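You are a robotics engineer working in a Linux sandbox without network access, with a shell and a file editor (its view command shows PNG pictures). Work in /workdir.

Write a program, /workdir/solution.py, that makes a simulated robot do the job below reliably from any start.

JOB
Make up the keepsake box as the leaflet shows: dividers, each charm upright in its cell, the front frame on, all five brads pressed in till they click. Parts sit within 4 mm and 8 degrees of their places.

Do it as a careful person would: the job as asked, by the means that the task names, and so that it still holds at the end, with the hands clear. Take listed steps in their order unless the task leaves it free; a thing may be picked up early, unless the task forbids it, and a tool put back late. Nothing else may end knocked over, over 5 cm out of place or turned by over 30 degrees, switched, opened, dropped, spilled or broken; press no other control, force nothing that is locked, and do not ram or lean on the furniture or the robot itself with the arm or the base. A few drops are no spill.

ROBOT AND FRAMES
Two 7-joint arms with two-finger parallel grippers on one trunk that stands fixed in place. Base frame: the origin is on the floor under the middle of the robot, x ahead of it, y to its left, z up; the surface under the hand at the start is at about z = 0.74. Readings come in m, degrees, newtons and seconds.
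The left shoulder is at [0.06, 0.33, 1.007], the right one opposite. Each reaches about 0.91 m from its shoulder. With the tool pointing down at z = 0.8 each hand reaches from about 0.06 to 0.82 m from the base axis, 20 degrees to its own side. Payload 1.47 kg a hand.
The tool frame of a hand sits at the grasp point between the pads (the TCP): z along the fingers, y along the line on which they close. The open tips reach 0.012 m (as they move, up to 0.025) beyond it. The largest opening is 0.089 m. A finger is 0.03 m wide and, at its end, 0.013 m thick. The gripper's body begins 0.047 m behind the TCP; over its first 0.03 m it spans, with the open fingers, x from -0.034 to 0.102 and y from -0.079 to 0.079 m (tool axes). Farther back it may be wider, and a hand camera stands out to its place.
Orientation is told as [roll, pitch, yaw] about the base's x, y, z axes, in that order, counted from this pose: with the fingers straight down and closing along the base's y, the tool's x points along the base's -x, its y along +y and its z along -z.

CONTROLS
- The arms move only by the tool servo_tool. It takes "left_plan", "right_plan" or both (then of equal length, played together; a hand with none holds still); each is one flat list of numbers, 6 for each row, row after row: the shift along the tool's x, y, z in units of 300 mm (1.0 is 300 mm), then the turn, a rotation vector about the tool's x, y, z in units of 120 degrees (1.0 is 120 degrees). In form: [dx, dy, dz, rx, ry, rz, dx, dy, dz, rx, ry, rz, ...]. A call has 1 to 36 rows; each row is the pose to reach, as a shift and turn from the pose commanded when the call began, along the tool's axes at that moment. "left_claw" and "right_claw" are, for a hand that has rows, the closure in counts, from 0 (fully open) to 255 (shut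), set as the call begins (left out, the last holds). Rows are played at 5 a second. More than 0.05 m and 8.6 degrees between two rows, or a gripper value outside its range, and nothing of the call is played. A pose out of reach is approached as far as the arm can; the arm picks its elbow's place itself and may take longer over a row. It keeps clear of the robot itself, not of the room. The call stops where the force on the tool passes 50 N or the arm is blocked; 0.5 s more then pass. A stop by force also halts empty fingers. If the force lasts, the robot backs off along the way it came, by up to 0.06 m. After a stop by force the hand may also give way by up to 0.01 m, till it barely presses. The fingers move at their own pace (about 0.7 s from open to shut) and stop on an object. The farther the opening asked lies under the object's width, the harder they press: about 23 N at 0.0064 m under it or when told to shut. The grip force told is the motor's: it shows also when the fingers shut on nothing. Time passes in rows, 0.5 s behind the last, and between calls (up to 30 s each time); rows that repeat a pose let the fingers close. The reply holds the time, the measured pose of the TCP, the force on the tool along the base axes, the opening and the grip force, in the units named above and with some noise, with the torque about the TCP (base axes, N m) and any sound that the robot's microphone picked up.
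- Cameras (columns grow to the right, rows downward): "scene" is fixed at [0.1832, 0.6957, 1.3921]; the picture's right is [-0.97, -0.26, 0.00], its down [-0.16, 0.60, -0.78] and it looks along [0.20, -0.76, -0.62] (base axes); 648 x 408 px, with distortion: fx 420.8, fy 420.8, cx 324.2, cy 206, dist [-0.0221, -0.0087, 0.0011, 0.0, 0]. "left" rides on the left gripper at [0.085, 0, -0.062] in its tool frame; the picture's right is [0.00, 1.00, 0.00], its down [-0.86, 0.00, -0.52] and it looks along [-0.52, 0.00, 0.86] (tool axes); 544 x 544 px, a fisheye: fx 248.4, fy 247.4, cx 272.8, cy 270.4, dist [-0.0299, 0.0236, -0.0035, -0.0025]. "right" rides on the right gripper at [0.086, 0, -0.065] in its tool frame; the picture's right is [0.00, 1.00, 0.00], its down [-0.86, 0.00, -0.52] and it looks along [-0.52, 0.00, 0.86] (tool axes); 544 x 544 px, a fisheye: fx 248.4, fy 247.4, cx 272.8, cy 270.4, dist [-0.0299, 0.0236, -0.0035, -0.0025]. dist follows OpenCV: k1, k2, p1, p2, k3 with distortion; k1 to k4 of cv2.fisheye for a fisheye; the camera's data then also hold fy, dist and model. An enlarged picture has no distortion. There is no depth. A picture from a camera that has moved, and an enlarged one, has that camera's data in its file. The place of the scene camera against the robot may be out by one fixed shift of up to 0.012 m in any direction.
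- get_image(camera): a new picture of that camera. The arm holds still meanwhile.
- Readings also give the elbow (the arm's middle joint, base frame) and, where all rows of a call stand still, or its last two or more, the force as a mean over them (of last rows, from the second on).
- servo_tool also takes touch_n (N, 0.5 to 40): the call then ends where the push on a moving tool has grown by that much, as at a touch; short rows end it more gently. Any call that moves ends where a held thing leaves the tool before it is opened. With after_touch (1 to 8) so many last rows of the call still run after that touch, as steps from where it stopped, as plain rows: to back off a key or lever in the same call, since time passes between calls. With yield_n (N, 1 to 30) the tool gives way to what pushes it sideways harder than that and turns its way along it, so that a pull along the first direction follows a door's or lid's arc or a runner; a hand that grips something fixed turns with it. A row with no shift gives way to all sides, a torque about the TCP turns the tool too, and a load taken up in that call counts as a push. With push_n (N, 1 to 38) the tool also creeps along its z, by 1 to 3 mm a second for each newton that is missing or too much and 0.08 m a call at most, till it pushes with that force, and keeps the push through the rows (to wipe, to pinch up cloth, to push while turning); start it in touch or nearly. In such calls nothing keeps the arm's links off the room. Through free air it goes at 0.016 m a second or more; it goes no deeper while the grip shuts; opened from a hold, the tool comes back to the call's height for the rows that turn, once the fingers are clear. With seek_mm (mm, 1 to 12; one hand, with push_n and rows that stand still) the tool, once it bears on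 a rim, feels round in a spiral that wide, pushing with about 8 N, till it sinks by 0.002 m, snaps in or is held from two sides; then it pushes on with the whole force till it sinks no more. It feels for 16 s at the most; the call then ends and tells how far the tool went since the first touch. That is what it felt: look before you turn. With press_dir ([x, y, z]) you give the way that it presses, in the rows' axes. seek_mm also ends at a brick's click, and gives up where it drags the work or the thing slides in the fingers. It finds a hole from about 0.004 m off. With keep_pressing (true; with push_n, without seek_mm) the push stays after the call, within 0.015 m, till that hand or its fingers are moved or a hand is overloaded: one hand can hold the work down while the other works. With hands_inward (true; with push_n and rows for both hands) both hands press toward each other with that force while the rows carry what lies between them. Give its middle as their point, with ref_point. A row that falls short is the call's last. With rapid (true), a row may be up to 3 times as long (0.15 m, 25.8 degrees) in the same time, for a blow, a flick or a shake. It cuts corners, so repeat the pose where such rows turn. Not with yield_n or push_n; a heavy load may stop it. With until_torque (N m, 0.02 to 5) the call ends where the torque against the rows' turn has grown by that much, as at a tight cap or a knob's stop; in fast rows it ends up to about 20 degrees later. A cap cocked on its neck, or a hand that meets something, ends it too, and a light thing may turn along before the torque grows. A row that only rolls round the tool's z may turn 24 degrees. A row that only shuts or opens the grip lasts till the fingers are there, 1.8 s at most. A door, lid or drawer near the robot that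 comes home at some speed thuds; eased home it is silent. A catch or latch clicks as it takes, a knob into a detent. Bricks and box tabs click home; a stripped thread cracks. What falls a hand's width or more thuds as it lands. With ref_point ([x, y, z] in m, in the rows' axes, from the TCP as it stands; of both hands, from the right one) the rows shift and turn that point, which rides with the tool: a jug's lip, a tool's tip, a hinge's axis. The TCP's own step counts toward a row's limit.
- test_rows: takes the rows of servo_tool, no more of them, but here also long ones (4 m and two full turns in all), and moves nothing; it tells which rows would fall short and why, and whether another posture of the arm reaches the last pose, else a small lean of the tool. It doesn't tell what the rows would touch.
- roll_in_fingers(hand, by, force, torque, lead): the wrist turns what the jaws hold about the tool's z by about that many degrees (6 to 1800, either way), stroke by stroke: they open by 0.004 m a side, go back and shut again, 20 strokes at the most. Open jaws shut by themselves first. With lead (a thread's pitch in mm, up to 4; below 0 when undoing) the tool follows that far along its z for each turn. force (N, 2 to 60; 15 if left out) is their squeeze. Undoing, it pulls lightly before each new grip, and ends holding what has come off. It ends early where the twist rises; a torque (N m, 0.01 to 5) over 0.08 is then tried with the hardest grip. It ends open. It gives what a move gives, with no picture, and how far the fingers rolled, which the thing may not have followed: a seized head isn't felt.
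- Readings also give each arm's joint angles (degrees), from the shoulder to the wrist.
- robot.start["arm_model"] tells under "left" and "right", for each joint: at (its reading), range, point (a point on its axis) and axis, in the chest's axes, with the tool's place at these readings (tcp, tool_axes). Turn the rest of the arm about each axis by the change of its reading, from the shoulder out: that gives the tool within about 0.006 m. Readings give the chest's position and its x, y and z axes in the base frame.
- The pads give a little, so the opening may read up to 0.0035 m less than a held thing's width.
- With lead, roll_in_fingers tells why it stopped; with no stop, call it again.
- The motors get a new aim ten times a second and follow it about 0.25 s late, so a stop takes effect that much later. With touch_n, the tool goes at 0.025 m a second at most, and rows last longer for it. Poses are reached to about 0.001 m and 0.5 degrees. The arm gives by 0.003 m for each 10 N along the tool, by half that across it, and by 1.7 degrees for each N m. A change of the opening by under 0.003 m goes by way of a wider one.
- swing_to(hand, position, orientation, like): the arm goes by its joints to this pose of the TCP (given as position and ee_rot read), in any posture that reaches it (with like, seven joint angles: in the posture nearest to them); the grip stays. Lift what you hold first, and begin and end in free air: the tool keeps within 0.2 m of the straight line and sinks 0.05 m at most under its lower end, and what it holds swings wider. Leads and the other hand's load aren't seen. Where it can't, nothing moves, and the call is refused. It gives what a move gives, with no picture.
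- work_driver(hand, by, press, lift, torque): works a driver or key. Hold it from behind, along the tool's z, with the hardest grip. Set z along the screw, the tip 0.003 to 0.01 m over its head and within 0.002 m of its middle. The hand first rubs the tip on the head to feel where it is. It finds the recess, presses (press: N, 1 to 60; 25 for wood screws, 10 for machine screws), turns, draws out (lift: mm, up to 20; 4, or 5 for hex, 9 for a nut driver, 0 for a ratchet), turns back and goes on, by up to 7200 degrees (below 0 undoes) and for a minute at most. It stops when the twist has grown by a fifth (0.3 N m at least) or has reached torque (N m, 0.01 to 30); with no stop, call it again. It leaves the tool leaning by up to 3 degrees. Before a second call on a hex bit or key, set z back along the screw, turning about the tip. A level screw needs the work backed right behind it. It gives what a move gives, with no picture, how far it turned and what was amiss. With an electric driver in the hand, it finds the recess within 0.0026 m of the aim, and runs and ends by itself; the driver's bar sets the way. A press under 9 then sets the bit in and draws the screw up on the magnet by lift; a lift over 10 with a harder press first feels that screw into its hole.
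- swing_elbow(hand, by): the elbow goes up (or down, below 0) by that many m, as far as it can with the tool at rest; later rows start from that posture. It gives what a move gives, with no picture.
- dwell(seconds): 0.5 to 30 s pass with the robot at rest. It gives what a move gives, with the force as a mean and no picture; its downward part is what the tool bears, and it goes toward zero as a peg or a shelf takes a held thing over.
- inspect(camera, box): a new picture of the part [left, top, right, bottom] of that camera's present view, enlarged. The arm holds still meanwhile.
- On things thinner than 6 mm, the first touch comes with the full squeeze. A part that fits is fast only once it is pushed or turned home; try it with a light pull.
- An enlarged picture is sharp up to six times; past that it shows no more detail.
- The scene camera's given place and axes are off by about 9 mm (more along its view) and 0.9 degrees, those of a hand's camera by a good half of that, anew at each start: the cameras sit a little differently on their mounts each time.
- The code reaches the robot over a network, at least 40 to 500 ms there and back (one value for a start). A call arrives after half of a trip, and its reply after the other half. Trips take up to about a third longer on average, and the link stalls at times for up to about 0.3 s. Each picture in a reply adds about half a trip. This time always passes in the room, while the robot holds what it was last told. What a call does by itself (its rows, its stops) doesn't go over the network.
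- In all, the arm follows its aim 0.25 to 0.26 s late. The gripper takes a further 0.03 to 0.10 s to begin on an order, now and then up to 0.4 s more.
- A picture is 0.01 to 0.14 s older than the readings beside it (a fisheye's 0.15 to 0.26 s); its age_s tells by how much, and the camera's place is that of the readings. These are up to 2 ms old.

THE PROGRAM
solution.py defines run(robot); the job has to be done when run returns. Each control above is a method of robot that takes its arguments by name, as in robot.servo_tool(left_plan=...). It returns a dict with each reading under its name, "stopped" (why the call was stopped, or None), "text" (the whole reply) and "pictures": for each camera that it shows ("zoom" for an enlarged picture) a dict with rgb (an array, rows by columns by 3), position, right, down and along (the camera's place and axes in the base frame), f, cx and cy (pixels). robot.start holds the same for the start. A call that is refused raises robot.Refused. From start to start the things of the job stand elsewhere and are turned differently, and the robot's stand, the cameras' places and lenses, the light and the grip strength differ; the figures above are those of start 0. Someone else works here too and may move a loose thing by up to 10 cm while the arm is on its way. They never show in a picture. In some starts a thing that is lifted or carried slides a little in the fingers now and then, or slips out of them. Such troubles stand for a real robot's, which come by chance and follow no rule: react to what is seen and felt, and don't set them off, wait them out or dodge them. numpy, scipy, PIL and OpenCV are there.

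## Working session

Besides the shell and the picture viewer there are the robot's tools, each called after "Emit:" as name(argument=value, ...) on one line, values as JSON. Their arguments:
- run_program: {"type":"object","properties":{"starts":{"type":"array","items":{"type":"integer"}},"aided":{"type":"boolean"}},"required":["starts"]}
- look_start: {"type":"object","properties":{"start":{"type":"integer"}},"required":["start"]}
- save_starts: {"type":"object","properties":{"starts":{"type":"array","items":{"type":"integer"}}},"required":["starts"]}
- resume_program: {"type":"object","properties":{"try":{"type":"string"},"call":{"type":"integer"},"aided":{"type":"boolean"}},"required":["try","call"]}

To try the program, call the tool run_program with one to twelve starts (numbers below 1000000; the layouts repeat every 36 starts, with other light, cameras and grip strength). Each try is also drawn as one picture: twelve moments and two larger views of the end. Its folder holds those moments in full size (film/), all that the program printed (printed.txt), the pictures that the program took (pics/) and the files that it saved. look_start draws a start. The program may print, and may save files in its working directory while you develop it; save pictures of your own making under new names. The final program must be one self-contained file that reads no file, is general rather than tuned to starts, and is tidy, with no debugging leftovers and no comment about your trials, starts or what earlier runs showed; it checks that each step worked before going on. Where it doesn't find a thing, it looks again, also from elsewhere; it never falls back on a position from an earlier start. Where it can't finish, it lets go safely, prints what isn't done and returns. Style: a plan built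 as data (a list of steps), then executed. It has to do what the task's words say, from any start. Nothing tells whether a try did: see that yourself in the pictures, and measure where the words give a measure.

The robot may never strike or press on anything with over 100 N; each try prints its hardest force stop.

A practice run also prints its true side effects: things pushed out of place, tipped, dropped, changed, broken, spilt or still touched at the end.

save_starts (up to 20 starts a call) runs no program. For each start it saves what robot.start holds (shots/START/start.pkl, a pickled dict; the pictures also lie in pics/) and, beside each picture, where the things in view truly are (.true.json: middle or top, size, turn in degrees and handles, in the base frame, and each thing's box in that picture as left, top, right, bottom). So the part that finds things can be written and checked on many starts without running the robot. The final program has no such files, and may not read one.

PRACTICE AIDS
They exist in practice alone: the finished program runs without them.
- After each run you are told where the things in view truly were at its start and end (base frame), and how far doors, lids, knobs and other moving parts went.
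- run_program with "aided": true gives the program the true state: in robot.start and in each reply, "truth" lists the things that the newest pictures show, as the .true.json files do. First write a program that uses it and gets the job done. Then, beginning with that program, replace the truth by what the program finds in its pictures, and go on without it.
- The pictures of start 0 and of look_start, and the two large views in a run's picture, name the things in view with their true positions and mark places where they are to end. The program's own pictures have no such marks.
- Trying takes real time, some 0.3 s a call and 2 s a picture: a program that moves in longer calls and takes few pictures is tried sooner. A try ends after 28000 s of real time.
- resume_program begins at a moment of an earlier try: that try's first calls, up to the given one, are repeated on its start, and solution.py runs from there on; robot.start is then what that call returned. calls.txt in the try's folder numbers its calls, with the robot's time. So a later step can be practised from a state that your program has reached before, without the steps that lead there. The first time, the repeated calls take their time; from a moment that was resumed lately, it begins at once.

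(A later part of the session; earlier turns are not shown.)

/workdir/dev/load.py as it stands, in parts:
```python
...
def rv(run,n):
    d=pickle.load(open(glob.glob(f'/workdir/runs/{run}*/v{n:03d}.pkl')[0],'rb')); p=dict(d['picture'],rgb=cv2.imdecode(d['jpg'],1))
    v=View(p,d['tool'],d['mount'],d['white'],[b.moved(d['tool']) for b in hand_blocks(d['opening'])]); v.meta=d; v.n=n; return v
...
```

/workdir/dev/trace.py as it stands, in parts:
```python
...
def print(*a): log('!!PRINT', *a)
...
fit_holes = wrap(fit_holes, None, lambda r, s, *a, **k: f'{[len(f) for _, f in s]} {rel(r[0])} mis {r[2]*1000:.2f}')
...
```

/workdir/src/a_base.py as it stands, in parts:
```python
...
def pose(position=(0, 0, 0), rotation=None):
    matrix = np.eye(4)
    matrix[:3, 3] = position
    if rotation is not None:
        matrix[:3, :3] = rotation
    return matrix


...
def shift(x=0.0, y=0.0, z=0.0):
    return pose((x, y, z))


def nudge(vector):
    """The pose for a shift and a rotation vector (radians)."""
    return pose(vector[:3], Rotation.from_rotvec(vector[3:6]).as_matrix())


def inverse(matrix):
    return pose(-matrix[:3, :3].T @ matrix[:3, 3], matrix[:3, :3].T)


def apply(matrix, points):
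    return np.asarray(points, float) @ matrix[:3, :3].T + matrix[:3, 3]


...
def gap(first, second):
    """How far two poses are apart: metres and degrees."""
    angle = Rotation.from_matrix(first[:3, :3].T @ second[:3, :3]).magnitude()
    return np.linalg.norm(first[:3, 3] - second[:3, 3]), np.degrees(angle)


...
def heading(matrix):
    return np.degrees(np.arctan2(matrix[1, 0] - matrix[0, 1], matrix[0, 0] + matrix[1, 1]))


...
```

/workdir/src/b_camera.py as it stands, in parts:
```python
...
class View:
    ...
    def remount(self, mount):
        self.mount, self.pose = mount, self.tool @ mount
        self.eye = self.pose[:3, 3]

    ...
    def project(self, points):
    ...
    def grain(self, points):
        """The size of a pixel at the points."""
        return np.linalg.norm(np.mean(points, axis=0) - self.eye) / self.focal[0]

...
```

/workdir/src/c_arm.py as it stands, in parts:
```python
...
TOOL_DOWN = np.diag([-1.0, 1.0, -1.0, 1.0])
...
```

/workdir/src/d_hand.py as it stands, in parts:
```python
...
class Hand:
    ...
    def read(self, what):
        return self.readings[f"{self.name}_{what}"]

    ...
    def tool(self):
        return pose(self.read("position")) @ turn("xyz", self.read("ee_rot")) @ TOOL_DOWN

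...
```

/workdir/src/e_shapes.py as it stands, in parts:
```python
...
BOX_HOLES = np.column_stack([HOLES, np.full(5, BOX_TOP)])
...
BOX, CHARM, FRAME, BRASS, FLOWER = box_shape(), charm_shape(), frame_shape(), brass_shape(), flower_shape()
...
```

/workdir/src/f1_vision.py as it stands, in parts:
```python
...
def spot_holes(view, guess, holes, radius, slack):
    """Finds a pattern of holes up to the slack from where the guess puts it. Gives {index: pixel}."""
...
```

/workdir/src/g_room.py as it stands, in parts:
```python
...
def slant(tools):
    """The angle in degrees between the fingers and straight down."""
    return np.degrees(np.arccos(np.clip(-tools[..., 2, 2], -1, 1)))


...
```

```bash
cd /workdir; cat dev/show.py dev/load.py dev/ed.py; ls runs/015_start0 | grep -v '^v[0-9]'; ls runs/015_start0/film
```

```text
# show.py RUN n n n ... : contact sheet of the logged views (no heavy imports)
import sys,glob,pickle,cv2,numpy as np
run=sys.argv[1]; ims=[]
for n in sys.argv[2:]:
    if n.startswith('r'): run=n[1:]; continue
    d=pickle.load(open(glob.glob(f'/workdir/runs/{run}*/v{int(n):03d}.pkl')[0],'rb')) ; im=cv2.imdecode(d['jpg'],1)[::-1,::-1,::-1].copy()
    im=cv2.resize(im,(400,400),interpolation=cv2.INTER_AREA); cv2.putText(im,n,(4,22),0,0.7,(0,0,255),2); ims.append(im)
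c=min(4,len(ims)); ims+=[ims[0]*0]*(-len(ims)%c)
cv2.imwrite('/workdir/view/a.png',np.vstack([np.hstack(ims[i:i+c]) for i in range(0,len(ims),c)]))
import os; os.environ['OMP_NUM_THREADS']='1'
import glob,pickle,time,sys,json
exec(compile(''.join(open(f).read() for f in sorted(glob.glob('/workdir/src/[a-y]*_*.py'))),'ALL','exec'))
sys.path.insert(0,'/workdir/dev')
from sheet2 import truth,org
np.set_printoptions(precision=4,suppress=True,linewidth=170)
class Fake: pass
def rawview(path,mount=None,white=None):
    d=pickle.load(open(path,'rb')); p=d['picture']
    if mount is None: mount=inverse(d['tool'])@pose(p['position'],Rotation.from_matrix(np.array([p['right'],p['down'],p['along']]).T).as_matrix())@d['mount']
    v=View(p,d['tool'],mount,np.full(3,200.) if white is None else white,[b.moved(d['tool']) for b in hand_blocks(d['opening'])]); v.meta=d
    return v
def loadview(path):
    d,n=os.path.split(path); h='left' if n.startswith(('left','frame','strip','short','leaf')) else 'right'
    cal=pickle.load(open(f'{d}/{h}_calB.pk','rb'))
    return rawview(path,cal['mount'],cal.get('white'))
DATA=sorted(glob.glob('/workdir/runs/01[12]_start*'),key=lambda d:int(d.split('start')[-1]))
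def num(d): return int(d.split('start')[-1])
def truebox(s): o=org(truth(s)); return shift(0.438+o[0],0.005+o[1],0.749)
CH=['blue snowflake','yellow balloon','green bird','pink cat','red heart','cream birdcage','teal key','purple flower','orange camera']
def tpose(t,shape):
    R=turn('z',t['yaw']+90+(90 if shape is SHORT else 0))
    return pose(t['centre'])@R@pose(-shape.middle-(np.array([0,0,1*MM]) if len(shape.trimmings) else 0))
def overlay(kind,view,place,tag='',colour=(0,255,0)):
    im=view.rgb.copy()
    if place is not None:
        p,a,o,c=edge_marks(kind,view,place,1*MM)
        for q,oo,cc in zip(view.project(p),o,c):
            cv2.circle(im,tuple(np.round(q*8).astype(int).tolist()),9,colour if abs(oo)<0.5*MM and cc>.25 else (255,0,255),-1,cv2.LINE_AA,3)
    im=im[::-1,::-1].copy(); cv2.putText(im,tag,(4,26),0,0.9,(255,0,0),2); return im
def sheet(ims,cols=4,scale=0.7,out='/workdir/view/a.png'):
    ims=[cv2.resize(i,None,fx=scale,fy=scale,interpolation=cv2.INTER_AREA) for i in ims]
    ims+=[ims[0]*0]*(-len(ims)%cols)
    cv2.imwrite(out,np.vstack([np.hstack(ims[i:i+cols]) for i in range(0,len(ims),cols)])[...,::-1])

def groundof(s): return furniture(truebox(s))+BOX.blocks(truebox(s))

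def rv(run,n):
    d=pickle.load(open(glob.glob(f'/workdir/runs/{run}*/v{n:03d}.pkl')[0],'rb')); p=dict(d['picture'],rgb=cv2.imdecode(d['jpg'],1))
    v=View(p,d['tool'],d['mount'],d['white'],[b.moved(d['tool']) for b in hand_blocks(d['opening'])]); v.meta=d; v.n=n; return v
def benchof(v):
    b=Bench.__new__(Bench); b.parts=[Part(k,p,seated=s) for k,p,s in zip(KIT,v.meta['parts'],v.meta['seated'])]; b.box,b.home=v.meta['box'],v.meta['home']; return b
def rel(v,p):
    e=inverse(v.meta['box'])@p; return '(%.1f %.1f %.1f h%.1f l%.1f)'%(*(e[:3,3]*1000),heading(e),lean(e))
def sub(f,a,b):
    f='/workdir/src/'+f if '/' not in f else f
    s=open(f).read(); assert s.count(a)==1,(f,a,s.count(a)); open(f,'w').write(s.replace(a,b))
def redef(f,name,new):
    """replaces a top-level def or a method by name"""
    import re
    f='/workdir/src/'+f if '/' not in f else f
    s=open(f).read(); m=list(re.finditer(r'^( *)(def|class) %s\b'%name,s,re.M)); assert len(m)==1,(f,name,len(m)); m=m[0]
    ind=len(m.group(1)); lines=s[m.start():].split('\n'); n=1
    while n<len(lines) and (not lines[n].strip() or len(lines[n])-len(lines[n].lstrip())>ind): n+=1
    while not lines[n-1].strip(): n-=1
    open(f,'w').write(s[:m.start()]+'\n'.join([new.rstrip('\n')]+lines[n:]) if new else s[:m.start()]+'\n'.join(lines[n:]).lstrip('\n'))
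calls.txt
film
film.png
log.txt
pics
printed.txt
solution.py
00_0s.png
01_40s.png
02_91s.png
03_136s.png
04_197s.png
05_350s.png
06_480s.png
07_733s.png
08_868s.png
09_1017s.png
10_1265s.png
11_1413s.png
```

```bash
cd /workdir; python3 dev/show.py 015_start0 82 83 84 85 88 89 99 100
```

```text
(no output)
```

View /workdir/view/a.png

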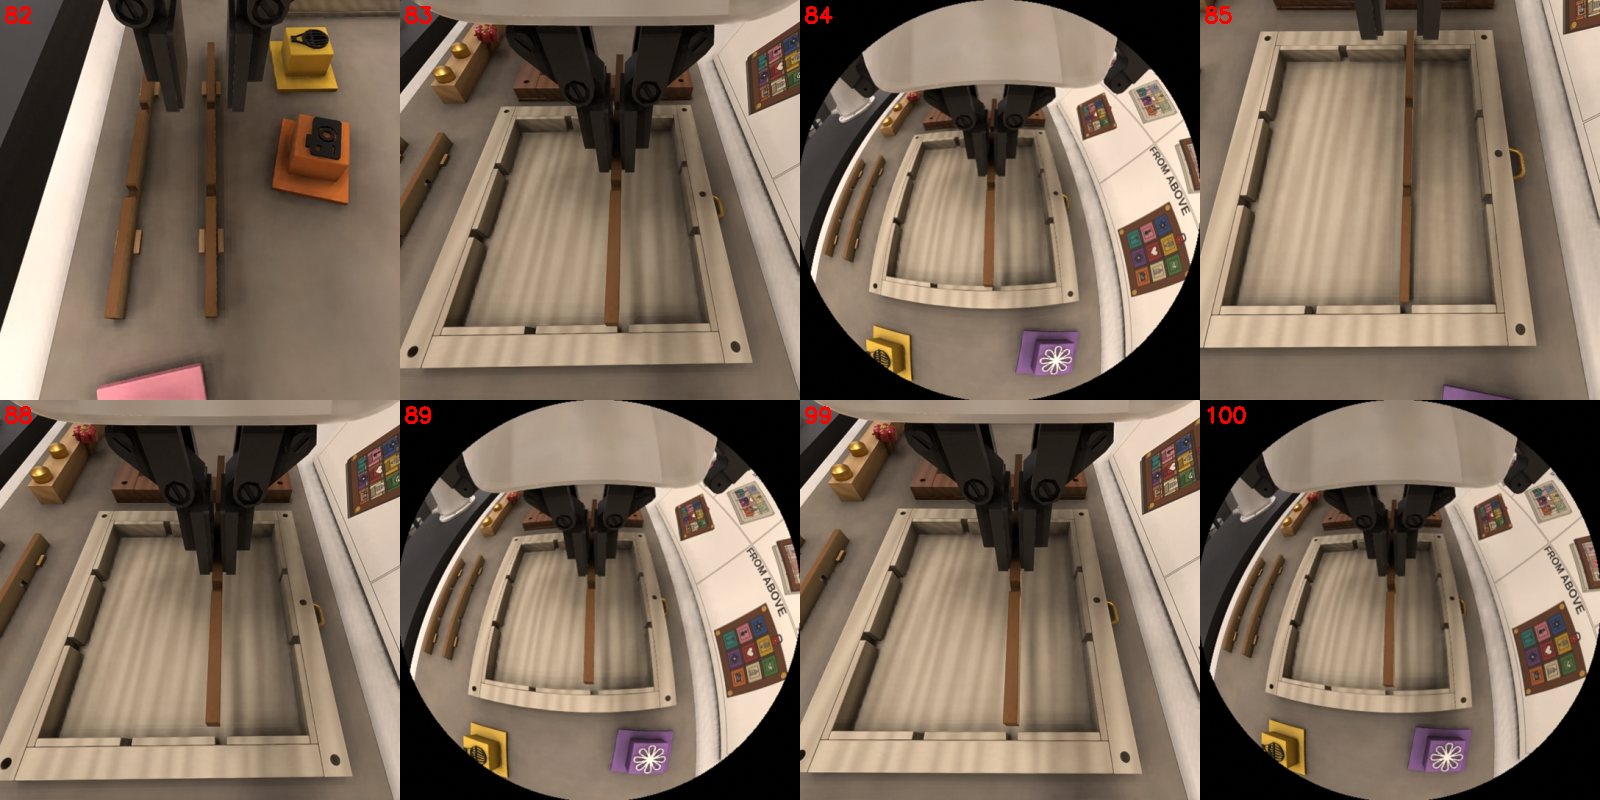

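```bash
cd /workdir; for s in 0 1 2 3 4 5; do echo == $s; head -16 runs/015_start$s/log.txt | grep -E 'calibrate|fit_holes' | cut -c1-200; done; for s in 0 1 2 3 4 5; do echo == $s; grep -E ' hold ' runs/015_start$s/log.txt | sed -e 's/q \[\([0-9.]*\),.*, \([0-9.]*\)\] moved/q [\1 .. ] moved/' | cut -c1-120 | head -12; done
```

```text
== 0
   8.5 c7      =fit_holes [5] (-3.7 -3.6 -0.2 h-0.1 l0.0) mis 0.05 cpu 0.0
  14.6 c11     =fit_holes [5, 5] (-2.9 -8.4 -1.1 h-0.1 l0.0) mis 0.04 cpu 0.0
  22.2 c15     =fit_holes [5, 5, 5] (-3.3 -8.6 -0.2 h-0.2 l0.0) mis 0.10 cpu 0.0
  26.4 c19     =fit_holes [5, 5, 5, 5] (-3.3 -8.6 -0.3 h-0.2 l0.0) mis 0.12 cpu 0.1
  26.4 c19    =calibrate right box [0.438  0.0049 0.7487] -0.18 mount [ 89.2832   0.7742 -65.6059] white [209.4118 204.9383 194.5205] cpu 3.8
  35.4 c24     =fit_holes [5] (7.9 5.6 -4.9 h0.0 l0.0) mis 0.04 cpu 0.0
  42.2 c28     =fit_holes [5, 5] (0.4 -1.8 -4.3 h0.1 l0.0) mis 0.04 cpu 0.0
  50.9 c32     =fit_holes [5, 5, 5] (-0.2 -0.1 0.4 h-0.8 l0.1) mis 0.14 cpu 0.1
  55.2 c36     =fit_holes [5, 5, 5, 5] (-0.2 -0.0 0.1 h-0.6 l0.1) mis 0.28 cpu 0.0
  55.2 c36    =calibrate left box [0.4378 0.0049 0.7489] -0.76 mount [ 94.3192  -6.0058 -74.5366] white [224.7059 206.1728 191.7808] cpu 3.9
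== 1
   8.3 c7      =fit_holes [5] (-1.5 -1.2 1.7 h-0.1 l0.0) mis 0.06 cpu 0.0
  14.6 c11     =fit_holes [5, 4] (-3.5 2.3 1.4 h0.3 l0.0) mis 0.05 cpu 0.0
  22.4 c15     =fit_holes [5, 4, 5] (-2.5 2.6 -0.1 h0.2 l0.0) mis 0.05 cpu 0.0
  27.4 c19     =fit_holes [5, 4, 5, 5] (-2.5 2.5 0.1 h0.1 l0.0) mis 0.09 cpu 0.0
  27.4 c19    =calibrate right box [ 0.5879 -0.0451  0.7491] 0.15 mount [ 82.0932  -2.207  -61.3526] white [206.4706 196.2963 184.9315] cpu 3.4
  37.7 c24     =fit_holes [5] (1.2 3.2 2.6 h0.2 l0.0) mis 0.05 cpu 0.0
  43.8 c28     =fit_holes [5, 4] (-1.1 0.9 2.5 h-0.1 l0.1) mis 0.10 cpu 0.1
  51.5 c32     =fit_holes [5, 4, 5] (-0.4 0.2 0.5 h-0.1 l0.1) mis 0.12 cpu 0.0
  56.1 c36     =fit_holes [5, 4, 5, 5] (-0.3 0.3 0.4 h0.0 l0.1) mis 0.14 cpu 0.1
  56.1 c36    =calibrate left box [ 0.5876 -0.0448  0.7495] 0.19 mount [ 85.9595  -2.8131 -59.4607] white [194.1176 181.4815 169.863 ] cpu 3.2
== 2
   8.2 c7      =fit_holes [5] (5.3 -9.1 0.3 h-0.2 l0.0) mis 0.03 cpu 0.0
  13.9 c11     =fit_holes [5, 4] (6.4 -8.7 0.5 h-0.5 l0.1) mis 0.05 cpu 0.0
  20.6 c15     =fit_holes [5, 4, 5] (7.0 -8.9 -0.5 h0.0 l0.1) mis 0.16 cpu 0.1
  24.9 c19     =fit_holes [5, 4, 5, 5] (7.0 -8.9 -0.6 h0.0 l0.1) mis 0.14 cpu 0.1
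  24.9 c19    =calibrate right box [ 0.5383 -0.0947  0.7484] 0.01 mount [ 85.3626  -0.8639 -64.2635] white [212.9412 204.9383 187.6712] cpu 3.6
  35.3 c24     =fit_holes [5] (-4.4 4.5 -1.2 h0.2 l0.0) mis 0.04 cpu 0.0
  41.3 c28     =fit_holes [5, 5] (-0.3 -0.3 0.5 h0.1 l0.1) mis 0.08 cpu 0.1
  48.9 c32     =fit_holes [5, 5, 5] (-0.3 -0.3 0.7 h-0.1 l0.1) mis 0.15 cpu 0.1
  53.2 c36     =fit_holes [5, 5, 5, 5] (-0.3 -0.2 0.5 h-0.0 l0.1) mis 0.13 cpu 0.0
  53.2 c36    =calibrate left box [ 0.538  -0.095   0.7489] -0.02 mount [ 83.0396  -2.1726 -68.6977] white [218.8235 217.284  202.7397] cpu 3.4
== 3
   9.1 c7      =fit_holes [5] (1.1 4.6 0.6 h-0.1 l0.0) mis 0.03 cpu 0.0
  17.0 c11     =fit_holes [5, 4] (2.3 1.0 0.9 h0.3 l0.1) mis 0.07 cpu 0.0
  25.5 c15     =fit_holes [5, 4, 5] (3.1 1.2 -0.0 h0.2 l0.0) mis 0.08 cpu 0.0
  31.2 c19     =fit_holes [5, 4, 5, 5] (3.1 1.1 0.2 h0.1 l0.0) mis 0.11 cpu 0.0
  31.2 c19    =calibrate right box [ 0.5379 -0.0948  0.7492] 0.11 mount [ 90.4445  -0.1266 -63.7461] white [190.     188.2716 178.0822] cpu 3.5
  42.7 c24     =fit_holes [5] (2.9 0.9 1.8 h0.2 l0.0) mis 0.04 cpu 0.0
  51.0 c28     =fit_holes [5, 4] (-0.6 0.2 1.3 h-0.2 l0.0) mis 0.09 cpu 0.0
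  59.8 c32     =fit_holes [5, 4, 5] (-0.1 -0.2 0.0 h-0.1 l0.0) mis 0.09 cpu 0.0
  65.6 c36     =fit_holes [5, 4, 5, 5] (0.0 -0.1 -0.1 h0.1 l0.1) mis 0.21 cpu 0.0
  65.6 c36    =calibrate left box [ 0.5379 -0.0949  0.7491] 0.18 mount [ 89.2883   0.1937 -60.1896] white [196.4706 193.2099 180.8219] cpu 3.4
== 4
   8.2 c7      =fit_holes [5] (0.7 -11.7 0.1 h0.3 l0.0) mis 0.07 cpu 0.0
  14.4 c11     =fit_holes [5, 4] (4.3 -15.7 1.0 h-0.1 l0.0) mis 0.07 cpu 0.0
  21.5 c15     =fit_holes [5, 4, 5] (5.1 -15.4 -0.1 h-0.1 l0.1) mis 0.09 cpu 0.0
  26.2 c19     =fit_holes [5, 4, 5, 5] (5.0 -15.3 -0.2 h-0.0 l0.0) mis 0.15 cpu 0.1
  26.2 c19    =calibrate right box [ 0.5379 -0.045   0.7488] -0.00 mount [ 91.0657  -2.1101 -65.1924] white [203.5294 190.7407 174.6575] cpu 3.7
  35.5 c24     =fit_holes [5] (-3.5 8.4 -2.2 h0.4 l0.0) mis 0.05 cpu 0.0
  42.0 c28     =fit_holes [5, 5] (0.1 0.4 0.0 h0.1 l0.0) mis 0.04 cpu 0.0
  49.7 c32     =fit_holes [5, 5, 5] (0.3 0.2 -0.2 h-0.1 l0.0) mis 0.06 cpu 0.0
  54.1 c36     =fit_holes [5, 5, 5, 5] (0.2 0.2 -0.1 h-0.1 l0.1) mis 0.11 cpu 0.0
  54.1 c36    =calibrate left box [ 0.5381 -0.0448  0.7487] -0.13 mount [ 82.6118  -5.4855 -70.1046] white [207.0588 196.2963 183.5616] cpu 3.3
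== 5
   9.3 c7      =fit_holes [5] (0.4 4.6 -0.7 h-0.5 l0.0) mis 0.06 cpu 0.0
  16.0 c11     =fit_holes [5, 4] (4.9 0.9 1.0 h0.3 l0.0) mis 0.05 cpu 0.0
  24.4 c15     =fit_holes [5, 4, 5] (5.5 1.1 0.0 h0.3 l0.1) mis 0.06 cpu 0.0
  30.0 c19     =fit_holes [5, 4, 5, 5] (5.5 0.9 0.0 h0.0 l0.1) mis 0.14 cpu 0.0
  30.0 c19    =calibrate right box [ 0.588  -0.0448  0.749 ] 0.04 mount [ 91.0926  -4.285  -67.1529] white [198.8235 193.2099 189.0411] cpu 3.0
  39.7 c24     =fit_holes [5] (-3.0 -2.9 -0.9 h0.1 l0.0) mis 0.04 cpu 0.0
  46.9 c28     =fit_holes [5, 4] (0.3 -0.4 -0.7 h-0.0 l0.0) mis 0.06 cpu 0.0
  54.9 c32     =fit_holes [5, 4, 5] (-0.0 -0.1 0.4 h-0.1 l0.0) mis 0.07 cpu 0.0
  60.0 c36     =fit_holes [5, 4, 5, 5] (0.1 0.0 -0.1 h0.0 l0.0) mis 0.17 cpu 0.0
  60.0 c36    =calibrate left box [ 0.5881 -0.0447  0.7489] 0.07 mount [ 84.334    3.9291 -67.0139] white [183.5294 185.1852 180.8219] cpu 3.2
== 0
 389.5 c185   hold v[83, 84] q [0.51 .. ] moved [ 2.3 -0.3  9.4] [-0.5  8.4 -0.2]
 431.9 c210   hold v[88, 89] q [0.54 .. ] moved [-0.6 -0.3  7.9] [-0.4  8.5 -0.3]
 503.0 c256   hold v[99, 100] q [0.53 .. ] moved [-0.3 -0.1  0. ] [-0.1  0.  -0.3]
 543.4 c281   hold v[104, 105] q [0.49 .. ] moved [-0.8 -0.2  7.1] [-0.1 -1.2  0.2]
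 585.5 c306   hold v[109, 110] q [0.59 .. ] moved [-1.8 -0.3  9.8] [-0.2  1.2  0.3]
 630.5 c333   hold v[114, 115] q [0.6 .. ] moved [-1.6 -0.3 10.2] [-0.2  1.3  0.5]
 675.7 c360   hold v[119, 120] q [0.61 .. ] moved [-1.5 -0.3  9.7] [-0.2  1.5  0.5]
 713.8 c385   hold v[124, 125] q [0.53 .. ] moved [-5.  -0.3  9.8] [-0.1  1.2  0.3]
 753.4 c410   hold v[129, 130] q [0.61 .. ] moved [-1.7 -0.3  9.9] [-0.2  1.8  0.6]
 804.0 c437   hold v[134, 135] q [0.57 .. ] moved [-2.  -0.3  9.8] [-0.2  1.6  0.5]
 845.0 c462   hold v[139, 140] q [0.66 .. ] moved [-0.2 -0.2 10.2] [-0.4  8.1 -0.1]
 913.8 c503   hold v[149] q [0.86] moved [-0.2 -0.2  0.1] [-0.3  0.6  0.2]
== 1
 231.0 c138   hold v[59, 60] q [0.8] moved [-0.2 -0.3  0.1] [-0.2  0.2 -0.1]
 265.5 c160   hold v[64, 65] q [0.82] moved [ 0.  -0.3  0.2] [-0.2 -0.2 -0.2]
 312.8 c185   hold v[69, 70] q [0.87] moved [-0.1 -0.3  0.1] [-0.2  0.2 -0.1]
 349.9 c207   hold v[74, 75] q [0.81] moved [-0.2 -0.3 -0. ] [-0.2 -0.5 -0.2]
 418.2 c247   hold v[84] q [0.84] moved [0.1 0.  0.2] [ 0.2  0.3 -0. ]
 447.1 c264   hold v[88] q [0.57, 0.9] moved [-0.7 -0.   4.8] [ 0.   2.1 -0.1]
 480.9 c284   hold v[92] q [0.91] moved [ 0.2 -0.   0.2] [-0.3  0.8  0.1]
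 552.9 c318    hold v[101] q [0.78] moved [-0.5 -0.1 -0.3] [ 0.2 -0.2 -0.4]
 594.8 c337    hold v[105] q [0.92] moved [-0.4 -0.  -0.1] [ 0.1 -0.2 -0.1]
 625.6 c357   hold v[109] q [0.92] moved [-0.3 -0.2  0. ] [ 0.1  0.7 -0.3]
 657.4 c374   hold v[113] q [0.32, 0.94] moved [-1.8 -0.1 -3.4] [ 0.1  0.6 -0.2]
 684.9 c391   hold v[117] q [0.91] moved [-0.2 -0.   0. ] [ 0.1  0.5 -0.1]
== 2
 189.6 c131   hold v[58, 59] q [0.85] moved [-0.1  0.   0.1] [0.  0.  0.2]
 222.0 c153   hold v[63, 64] q [0.75] moved [-0.2 -0.   0.1] [-0.   0.5  0.3]
 255.6 c175   hold v[68, 69] q [0.82] moved [-0.2  0.  -0. ] [ 0.  -0.3 -0. ]
 289.0 c198   hold v[73, 74] q [0.78] moved [-0.4  0.1 -0. ] [0.1 0.2 0.2]
 325.0 c221   hold v[78] q [0.91] moved [-0.4  0.3 -0. ] [0.  0.9 0. ]
 353.0 c238   hold v[82] q [0.83] moved [-0.4  0.1 -0.1] [-0.   0.5  0.1]
 382.3 c255   hold v[86] q [0.88] moved [0. 0. 0.] [ 0.1  0.8 -0.1]
 410.3 c272   hold v[90] q [0.9] moved [-0.   0.2  0.1] [-0.   1.1  0.2]
 442.6 c289   hold v[94] q [0.86] moved [-0.3  0.2  0. ] [0.1 0.7 0.1]
 468.0 c306   hold v[98] q [0.85] moved [-0.1  0.1  0.1] [0.1 0.3 0.1]
 535.3 c341   hold v[107] q [0.87] moved [-0.   0.2  0.1] [ 0.2 -0.   0.1]
 591.6 c368   hold v[116] q [0.92] moved [0.1 0.2 0.1] [ 0.2  0.8 -0. ]
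== 3
 223.9 c128   hold v[55, 56] q [0.71 .. ] moved [-0.1  0.   0.1] [ 0.  -0.1  0.2]
 266.6 c150   hold v[60, 61] q [0.77] moved [0.1 0.1 0.1] [0.1 0.1 0.1]
 310.2 c173   hold v[65, 66] q [0.7 .. ] moved [-0.1  0.  -0. ] [ 0.  -0.2  0.3]
 357.8 c198   hold v[70, 71] q [0.75] moved [-0.3 -0.1 -0.1] [-0.1 -0.2  0. ]
 455.0 c247   hold v[83] q [0.81] moved [-0.3  0.   0.1] [ 0.   0.5 -0.1]
 491.2 c264   hold v[87] q [0.94] moved [-0.2  0.1  0.1] [ 0.3  0.2 -0.2]
 526.7 c281   hold v[91] q [0.87] moved [-0.1  0.1  0. ] [ 0.2  0.9 -0. ]
 569.6 c298   hold v[95] q [0.9] moved [0.  0.1 0. ] [ 0.1  0.7 -0. ]
 607.9 c315   hold v[99] q [0.81] moved [-0.1  0.2  0.2] [0.1 0.1 0.1]
 640.7 c332   hold v[103] q [0.88] moved [-0.   0.1  0.1] [-0.1  0.3  0.2]
 678.0 c349   hold v[107] q [0.9] moved [-0.1  0.2  0.1] [ 0.2 -0.1  0.1]
 714.1 c366   hold v[111] q [0.86] moved [-0.   0.2  0. ] [-0.1  0.8  0.1]
== 4
 191.3 c128   hold v[55, 56] q [0.73] moved [-0.1 -0.2  0. ] [-0.1 -0.2  0.3]
 226.3 c148  !!PRINT far long divider: there is no way to take hold of the long divider
 240.9 c154  !!PRINT far long divider: there is no way to take hold of the long divider
 247.4 c160  !!PRINT far long divider: there is no way to take hold of the long divider
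 263.1 c166  !!PRINT far long divider: there is no way to take hold of the long divider
 269.8 c172  !!PRINT far long divider: there is no way to take hold of the long divider
== 5
 240.6 c140   hold v[61, 62] q [0.82] moved [-0.1 -0.1  0.1] [-0.5 -0.3 -0.2]
 278.2 c162   hold v[66, 67] q [0.77] moved [-0.1 -0.1  0.1] [-0.3 -0.1 -0. ]
 322.3 c184   hold v[71, 72] q [0.79] moved [-0.1 -0.1  0. ] [-0.2 -0.   0.2]
 362.2 c206   hold v[76, 77] q [0.82] moved [-0.2 -0.1  0. ] [-0.2 -0.3 -0.1]
 401.2 c219   hold v[78, 79] q [0.76] moved [-0.1 -0.  -0. ] [-0.   0.3  0.3]
 451.8 c244   hold v[83] q [0.9] moved [-0.2  0.   0.1] [-0.   1.1  0.1]
 494.2 c261   hold v[87] q [0.87] moved [-0.3  0.   0.1] [0.  0.6 0.1]
 527.9 c278   hold v[91] q [0.85] moved [-0.   0.1  0. ] [-0.   0.8  0. ]
 558.9 c295   hold v[95] q [0.93] moved [-0.1 -0.  -0.1] [-0.1  0.9 -0. ]
 615.0 c324   hold v[102] q [0.86] moved [-0.2  0.   0.1] [-0.1 -0.7  0.2]
 647.7 c341   hold v[106] q [0.87] moved [-0.1 -0.1  0.2] [-0.  -0.3  0. ]
 696.6 c363     hold v[110] q [0.86] moved [-0.2 -0.  -0. ] [-0.   0.3 -0.1]
```

```bash
cd /workdir; cat > dev/t_cal.py <<'E'
exec(open('/workdir/dev/load.py').read())
offs={0:(0,0),1:(.15,-.05),2:(.1,-.1),3:(.1,-.1),4:(.1,-.05),5:(.15,-.05)}
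for s in range(6):
    run=f'015_start{s}'
    box=shift(0.438+offs[s][0],0.005+offs[s][1],0.749)
    for hand,ns in (('right',range(3,7)),('left',range(8,12))):
        vs=[rv(run,n) for n in ns]
        last=rv(run,12)
        S=[]
        for v in vs:
            p=v.picture
            cam=pose(p['position'],Rotation.from_matrix(np.array([p['right'],p['down'],p['along']]).T).as_matrix())
            v.nom=inverse(v.tool)@cam
            S.append((v,spot_holes(v,box,BOX_HOLES,BOX.hole_radius,0.02)))
        print(s,hand,[v.meta['hand'][0]+str(len(h)) for v,h in S],[ '%.2f'%v.picture.get('age_s',0) for v in vs], [ (round(gap(v.nom,vs[0].nom)[0]*1000,2),round(gap(v.nom,vs[0].nom)[1],3)) for v in vs])
        for v in vs: v.remount(vs[0].nom)
        b,m,mis=fit_holes(S,box,BOX_HOLES,(0.02,0.02,0.01,0.002,0.002,0.2),mounted=True)
        e=inverse(box)@b
        print('   box',(e[:3,3]*1000).round(2),'%.2f'%heading(e),'mount',((inverse(vs[0].nom)@m)[:3,3]*1000).round(1),Rotation.from_matrix((inverse(vs[0].nom)@m)[:3,:3]).as_rotvec(degrees=True).round(2),'mis %.2f'%(mis*1000))
        for v,h in S:
            r=np.array([(v.project(apply(b,BOX_HOLES[i]))-px)*v.grain(apply(b,BOX_HOLES[[i]]))*1000 for i,px in h.items()])
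            print('      ',r.round(2).tolist(), 'slant %.0f head %.0f'%(slant(v.tool),heading(v.tool@TOOL_DOWN)))
E
python3 dev/t_cal.py 2>&1 | sed 's/np.float64//g' | cut -c1-200 | head -80; cat runs/015_start0/pics/*005*.json | head -30
```

```text
0 right ['r5', 'r5', 'r5', 'r5'] ['0.24', '0.23', '0.21', '0.21'] [((0.0), (0.0)), ((1.07), (0.109)), ((0.51), (0.2)), ((0.62), (0.131))]
   box [ 0.03 -0.09 -0.26] -0.18 mount [ 1.1 -2.2 -1.6] [0.27 0.22 0.3 ] mis 0.12
       [[0.1, 0.05], [-0.05, 0.09], [0.08, -0.02], [0.07, 0.01], [-0.13, 0.02]] slant 0 head 120
       [[-0.11, 0.0], [-0.1, -0.07], [0.0, -0.11], [-0.12, 0.13], [0.17, 0.02]] slant 40 head -150
       [[0.01, 0.04], [0.15, 0.2], [-0.07, 0.02], [0.15, 0.13], [0.05, -0.07]] slant 40 head -30
       [[0.12, -0.15], [-0.08, -0.25], [0.0, -0.0], [-0.21, -0.09], [-0.0, -0.01]] slant 28 head 30
0 left ['l5', 'l5', 'l5', 'l5'] ['0.21', '0.21', '0.20', '0.19'] [((0.0), (0.0)), ((1.92), (0.196)), ((2.02), (0.154)), ((1.28), (0.14))]
   box [-0.15 -0.14 -0.16] -0.75 mount [ -6.6  -2.8 -15.6] [-0.1  -0.06  0.63] mis 0.26
       [[0.31, 0.05], [0.11, -0.06], [0.11, 0.33], [0.16, 0.04], [0.35, -0.13]] slant 0 head 0
       [[-0.1, -0.24], [-0.29, -0.29], [-0.15, -0.09], [0.25, -0.02], [-0.04, -0.13]] slant 40 head 120
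       [[-0.15, 0.12], [-0.15, 0.43], [0.15, 0.0], [0.06, 0.34], [-0.11, 0.01]] slant 40 head -120
       [[-0.03, 0.07], [0.11, 0.64], [-0.08, -0.58], [-0.37, 0.0], [-0.05, -0.2]] slant 28 head -90
1 right ['r5', 'r4', 'r5', 'r5'] ['0.24', '0.22', '0.24', '0.23'] [((0.0), (0.0)), ((0.7), (0.12)), ((0.56), (0.018)), ((1.34), (0.093))]
   box [-0.08 -0.07  0.06] 0.15 mount [-2.3  2.   5.9] [ 0.08 -0.14 -0.34] mis 0.09
       [[-0.04, -0.02], [-0.09, -0.01], [-0.03, -0.11], [-0.01, -0.11], [-0.18, 0.01]] slant 0 head 120
       [[0.11, 0.09], [-0.01, 0.01], [0.06, 0.04], [0.08, 0.08]] slant 40 head -180
       [[-0.07, 0.01], [-0.04, 0.06], [0.01, 0.01], [0.04, -0.18], [-0.07, 0.03]] slant 40 head -60
       [[0.19, 0.03], [0.11, 0.09], [0.08, 0.05], [-0.09, -0.05], [-0.01, -0.01]] slant 28 head 30
1 left ['l5', 'l4', 'l5', 'l5'] ['0.25', '0.24', '0.25', '0.26'] [((0.0), (0.0)), ((1.49), (0.108)), ((1.69), (0.076)), ((1.62), (0.045))]
   box [-0.38  0.2   0.5 ] 0.19 mount [-2.8 -3.3  4.6] [0.04 0.23 0.27] mis 0.14
       [[0.15, -0.02], [0.02, 0.1], [0.08, 0.03], [0.04, 0.07], [0.3, -0.1]] slant 0 head 0
       [[0.09, 0.0], [-0.19, -0.05], [0.06, -0.36], [-0.19, -0.06]] slant 40 head 90
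       [[0.01, 0.04], [0.18, -0.06], [0.05, -0.08], [-0.1, -0.09], [-0.08, -0.09]] slant 40 head -150
       [[-0.15, 0.11], [0.02, 0.03], [-0.08, 0.09], [-0.15, 0.17], [-0.02, 0.19]] slant 40 head -120
2 right ['r5', 'r4', 'r5', 'r5'] ['0.21', '0.21', '0.22', '0.20'] [((0.0), (0.0)), ((0.95), (0.137)), ((1.03), (0.261)), ((0.95), (0.205))]
   box [ 0.27  0.28 -0.55] 0.02 mount [-0.4  0.7  1.6] [ 0.56 -0.31 -0.47] mis 0.13
       [[0.09, -0.08], [-0.02, -0.18], [0.11, -0.11], [0.01, 0.01], [0.12, 0.13]] slant 0 head 120
       [[-0.04, 0.1], [0.15, 0.08], [-0.09, -0.01], [-0.19, -0.17]] slant 40 head 180
       [[0.05, -0.13], [0.11, -0.24], [0.01, 0.14], [-0.17, -0.07], [-0.36, -0.02]] slant 40 head -60
       [[0.12, 0.11], [0.03, -0.01], [-0.1, 0.13], [-0.11, 0.14], [0.07, 0.13]] slant 40 head 30
2 left ['l5', 'l4', 'l5', 'l5'] ['0.24', '0.24', '0.25', '0.23'] [((0.0), (0.0)), ((1.82), (0.125)), ((2.37), (0.142)), ((2.07), (0.153))]
   box [ 0.01  0.03 -0.07] -0.00 mount [-2.9  4.2 -1.5] [-0.24 -0.22 -0.01] mis 0.13
       [[0.08, -0.0], [0.03, 0.03], [-0.03, 0.1], [-0.06, -0.18], [-0.09, -0.15]] slant 0 head 0
       [[0.04, 0.14], [-0.14, 0.14], [0.06, -0.1], [-0.14, -0.04]] slant 40 head 90
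       [[-0.01, 0.13], [0.16, -0.03], [-0.03, 0.16], [0.04, -0.04], [-0.34, -0.02]] slant 40 head -150
       [[-0.01, -0.0], [0.12, -0.03], [0.12, 0.02], [0.05, -0.1], [0.07, -0.0]] slant 40 head -120
3 right ['r5', 'r4', 'r5', 'r5'] ['0.23', '0.22', '0.22', '0.22'] [((0.0), (0.0)), ((0.7), (0.077)), ((1.03), (0.246)), ((1.19), (0.128))]
   box [-0.06  0.2   0.15] 0.11 mount [-0.3 -3.5 -0.9] [-0.45 -0.35 -0.36] mis 0.11
       [[-0.11, 0.03], [-0.07, -0.02], [-0.33, -0.06], [0.04, -0.03], [-0.13, -0.1]] slant 0 head 120
       [[0.14, 0.07], [0.07, -0.04], [0.18, -0.01], [0.1, 0.08]] slant 40 head 180
       [[-0.11, -0.06], [-0.11, 0.1], [0.0, -0.11], [-0.05, -0.03], [-0.05, -0.04]] slant 40 head -60
       [[0.11, 0.09], [-0.05, 0.16], [0.12, 0.12], [0.05, 0.02], [0.12, -0.12]] slant 40 head 30
3 left ['l5', 'l4', 'l5', 'l5'] ['0.22', '0.21', '0.21', '0.22'] [((0.0), (0.0)), ((1.51), (0.128)), ((1.92), (0.127)), ((1.42), (0.108))]
   box [-0.06  0.14  0.09] 0.18 mount [ 0.3 -5.7  2.3] [-0.71 -0.51 -0.21] mis 0.21
       [[0.24, -0.01], [0.21, 0.11], [0.19, 0.03], [0.44, -0.03], [0.14, -0.14]] slant 0 head -0
       [[-0.04, -0.05], [-0.21, -0.22], [-0.22, -0.11], [-0.08, -0.07]] slant 40 head 90
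       [[-0.02, -0.06], [0.08, -0.08], [-0.04, -0.19], [-0.06, -0.01], [0.11, -0.14]] slant 40 head -150
       [[-0.23, 0.33], [0.04, 0.31], [-0.3, 0.21], [0.02, 0.25], [-0.13, 0.13]] slant 40 head -120
4 right ['r5', 'r4', 'r5', 'r5'] ['0.22', '0.23', '0.20', '0.21'] [((0.0), (0.0)), ((0.7), (0.115)), ((0.98), (0.142)), ((1.48), (0.199))]
   box [-0.09 -0.02 -0.22] -0.00 mount [-1.6 -3.9 -2.5] [0.17 0.15 0.58] mis 0.15
       [[0.23, 0.16], [0.13, 0.1], [0.07, 0.04], [0.38, -0.03], [0.04, -0.04]] slant 0 head 120
       [[-0.09, -0.05], [-0.15, -0.2], [-0.12, -0.12], [-0.01, -0.05]] slant 40 head 180
       [[-0.03, -0.06], [0.07, 0.13], [0.03, -0.18], [0.14, -0.09], [0.07, -0.15]] slant 40 head -60
       [[-0.12, -0.0], [-0.18, 0.26], [-0.05, 0.17], [-0.11, 0.09], [-0.1, 0.07]] slant 28 head -30
4 left ['l5', 'l5', 'l5', 'l5'] ['0.20', '0.19', '0.20', '0.21'] [((0.0), (0.0)), ((1.93), (0.05)), ((2.43), (0.092)), ((2.09), (0.123))]
   box [ 0.12  0.17 -0.34] -0.13 mount [-6.9  5.6 -2.7] [ 0.27 -0.44  0.14] mis 0.11
       [[-0.02, -0.01], [-0.11, 0.07], [-0.06, 0.11], [-0.17, -0.01], [-0.07, -0.04]] slant 0 head 0
       [[0.09, 0.06], [-0.0, -0.01], [0.05, 0.11], [0.07, -0.02], [0.02, -0.02]] slant 40 head 90
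       [[0.01, 0.13], [0.16, -0.06], [-0.04, 0.1], [0.03, 0.09], [-0.16, -0.02]] slant 40 head -150
       [[-0.0, -0.1], [0.0, -0.14], [0.17, -0.15], [-0.09, -0.11], [0.14, 0.01]] slant 40 head -120
5 right ['r5', 'r4', 'r5', 'r5'] ['0.19', '0.17', '0.19', '0.17'] [((0.0), (0.0)), ((0.87), (0.163)), ((1.64), (0.195)), ((0.62), (0.123))]
   box [0.04 0.24 0.01] 0.04 mount [-4.7 -3.5 -4.5] [ 0.58  0.48 -0.34] mis 0.14
       [[-0.05, -0.18], [-0.18, -0.18], [-0.04, -0.34], [0.01, -0.17], [-0.11, -0.13]] slant 0 head 120
       [[0.08, 0.14], [0.02, 0.03], [0.05, 0.14], [0.08, 0.17]] slant 40 head -180
       [[-0.1, -0.05], [-0.07, 0.05], [-0.02, -0.08], [-0.09, -0.11], [-0.05, -0.03]] slant 40 head -60
       [[0.23, 0.1], [0.11, 0.22], [0.13, 0.28], [0.05, 0.08], [0.01, 0.05]] slant 28 head 30
5 left ['l5', 'l4', 'l5', 'l5'] ['0.22', '0.22', '0.24', '0.23'] [((0.0), (0.0)), ((1.0), (0.061)), ((1.73), (0.099)), ((1.53), (0.188))]
   box [ 0.14  0.27 -0.12] 0.07 mount [ 3.7  3.5 -0.1] [ 0.12 -0.06  0.05] mis 0.17
       [[0.13, -0.16], [0.09, -0.14], [0.12, -0.09], [0.14, -0.24], [-0.05, -0.24]] slant 0 head 0
       [[-0.22, 0.05], [-0.33, 0.1], [-0.17, -0.06], [-0.31, 0.08]] slant 40 head 90
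       [[-0.06, 0.08], [0.05, 0.03], [-0.08, 0.0], [-0.07, -0.0], [-0.03, -0.05]] slant 40 head -150
       [[0.09, 0.2], [0.23, 0.14], [0.18, 0.17], [0.11, -0.07], [0.05, 0.12]] slant 40 head -120cat: 'runs/015_start0/pics/*005*.json': No such file or directory
```

```bash
cd /workdir; grep -h calibrate runs/013_start0/log.txt runs/014_start0/log.txt | cut -c1-170; head -15 runs/014_start0/log.txt | cut -c1-150; ls runs/015_start0/pics | head -8; python3 - <<'E'
exec(open('/workdir/dev/load.py').read())
v=rv('015_start0',11); print({k:x for k,x in v.picture.items() if k!='rgb'})
import glob
for hand in ('left','right'):
    T=[];C=[]
    for f in sorted(glob.glob('runs/015_start0/v*.pkl')):
        d=pickle.load(open(f,'rb'))
        p=d['picture']
        if d['hand']==hand and p.get('model')=='fisheye':
            T.append(d['tool']);C.append(pose(p['position'],Rotation.from_matrix(np.array([p['right'],p['down'],p['along']]).T).as_matrix()))
    M0=inverse(T[0])@C[0]
    def res(x):
        r=[]
        for t,c in zip(T,C):
            e=inverse(c)@pose(x[6:9])@t@M0@nudge(x[:6]); r.append([*(e[:3,3]*1000),*(Rotation.from_matrix(e[:3,:3]).as_rotvec(degrees=True)*4)])
        return np.ravel(r)
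    x=least_squares(res,np.zeros(9)).x
    r=res(x).reshape(-1,6); r[:,3:]/=4
    print(hand,len(T),x[6:]*1000,r.std(axis=0)); print(r[:8].round(2))
E
```

```text
  28.1 c19    =calibrate right box [0.4378 0.0051 0.749 ] 0.19 mount [ 89.4145   1.3963 -65.6172] white [209.4118 206.1728 194.5205] cpu 4.8
  57.3 c36    =calibrate left box [0.4381 0.0049 0.7488] -0.02 mount [ 94.3189  -5.543  -74.4955] white [227.0588 209.2593 195.2055] cpu 4.2
  27.1 c19    =calibrate right box [0.438  0.005  0.7486] -0.18 mount [ 89.1853   1.2708 -65.2584] white [209.4118 204.9383 194.5205] cpu 5.0
  60.9 c40    =calibrate left box [0.438  0.0049 0.7489] -0.11 mount [ 94.2961  -5.376  -74.5265] white [224.7059 206.1728 191.7808] cpu 8.1
   0.0 c0    find_the_box #### find the box
   1.0 c2     =spot_box 3.60 cpu 0.8
   7.8 c6      =spot_box 3.60 cpu 0.9
   7.8 c7      =fit_holes [5] (-3.7 -4.1 -0.2 h-0.1 l0.0) mis 0.05 cpu 0.0
  14.5 c11     =fit_holes [5, 5] (-3.2 -8.3 -0.8 h-0.3 l0.0) mis 0.09 cpu 0.1
  22.7 c15     =fit_holes [5, 5, 5] (-3.4 -8.4 -0.6 h-0.2 l0.1) mis 0.08 cpu 0.0
  27.1 c19     =fit_holes [5, 5, 5, 5] (-3.3 -8.5 -0.4 h-0.2 l0.1) mis 0.12 cpu 0.1
  27.1 c19    =calibrate right box [0.438  0.005  0.7486] -0.18 mount [ 89.1853   1.2708 -65.2584] white [209.4118 204.9383 194.5205] cpu 5.0
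  36.7 c23     =spot_box 2.97 cpu 0.7
  43.4 c27     =spot_box 3.59 cpu 0.8
  43.4 c28     =fit_holes [5] (-5.6 9.0 -4.9 h0.0 l0.0) mis 0.02 cpu 0.0
  51.2 c32     =fit_holes [5, 5] (0.2 3.5 -6.5 h0.2 l0.0) mis 0.05 cpu 0.0
  56.1 c36     =fit_holes [5, 5, 5] (0.1 -0.1 0.4 h0.0 l0.0) mis 0.09 cpu 0.0
  60.9 c40     =fit_holes [5, 5, 5, 5] (0.0 -0.1 0.3 h0.1 l0.0) mis 0.14 cpu 0.1
  60.9 c40    =calibrate left box [0.438  0.0049 0.7489] -0.11 mount [ 94.2961  -5.376  -74.5265] white [224.7059 206.1728 191.7808] cpu 8.1
000_left.json
000_left.png
000_right.json
000_right.png
000_scene.json
000_scene.png
002_left.json
002_left.png
{'position': array([0.5478, 0.0954, 0.9774]), 'right': array([ 0.8841,  0.0028, -0.4674]), 'down': array([ 0.2422, -0.858 ,  0.453 ]), 'along': array([-0.3996, -0.5137, -0.7592]), 'f': 479.1, 'cx': 211.7, 'cy': 381.7, 'age_s': 0.186}
left 26 [0.7479 0.5263 0.6052] [0.1443 0.1558 0.1714 0.0684 0.0526 0.0367]
[[-0.02  0.15 -0.25  0.06 -0.01 -0.02]
 [-0.1  -0.17 -0.09  0.01 -0.1  -0.03]
 [ 0.05 -0.08 -0.04 -0.06 -0.06  0.02]
 [-0.14 -0.07 -0.14 -0.06 -0.06 -0.07]
 [ 0.09  0.01 -0.1  -0.14 -0.05  0.01]
 [ 0.07 -0.06  0.12 -0.12 -0.02 -0.07]
 [ 0.04  0.23 -0.2  -0.04 -0.   -0.  ]
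 [-0.19  0.01 -0.12  0.07  0.06 -0.01]]
right 12 [ 0.4558  0.1109 -0.0871] [0.2161 0.1287 0.1472 0.0513 0.0452 0.0545]
[[-0.26 -0.04  0.22 -0.03  0.04  0.08]
 [ 0.05 -0.13  0.28 -0.04 -0.04 -0.06]
 [-0.21 -0.2   0.    0.01  0.   -0.02]
 [ 0.1  -0.02 -0.06  0.07 -0.03 -0.07]
 [ 0.22  0.07 -0.25  0.05 -0.02 -0.08]
 [-0.12  0.14  0.04  0.01  0.08  0.05]
 [ 0.54  0.12 -0.12 -0.14  0.02  0.09]
 [-0.23  0.22  0.08  0.    0.06  0.  ]]
```

```bash
cd /workdir; python3 dev/show.py 015_start0 7 8 9 10 11 3 4 5
```

```text
(no output)
```

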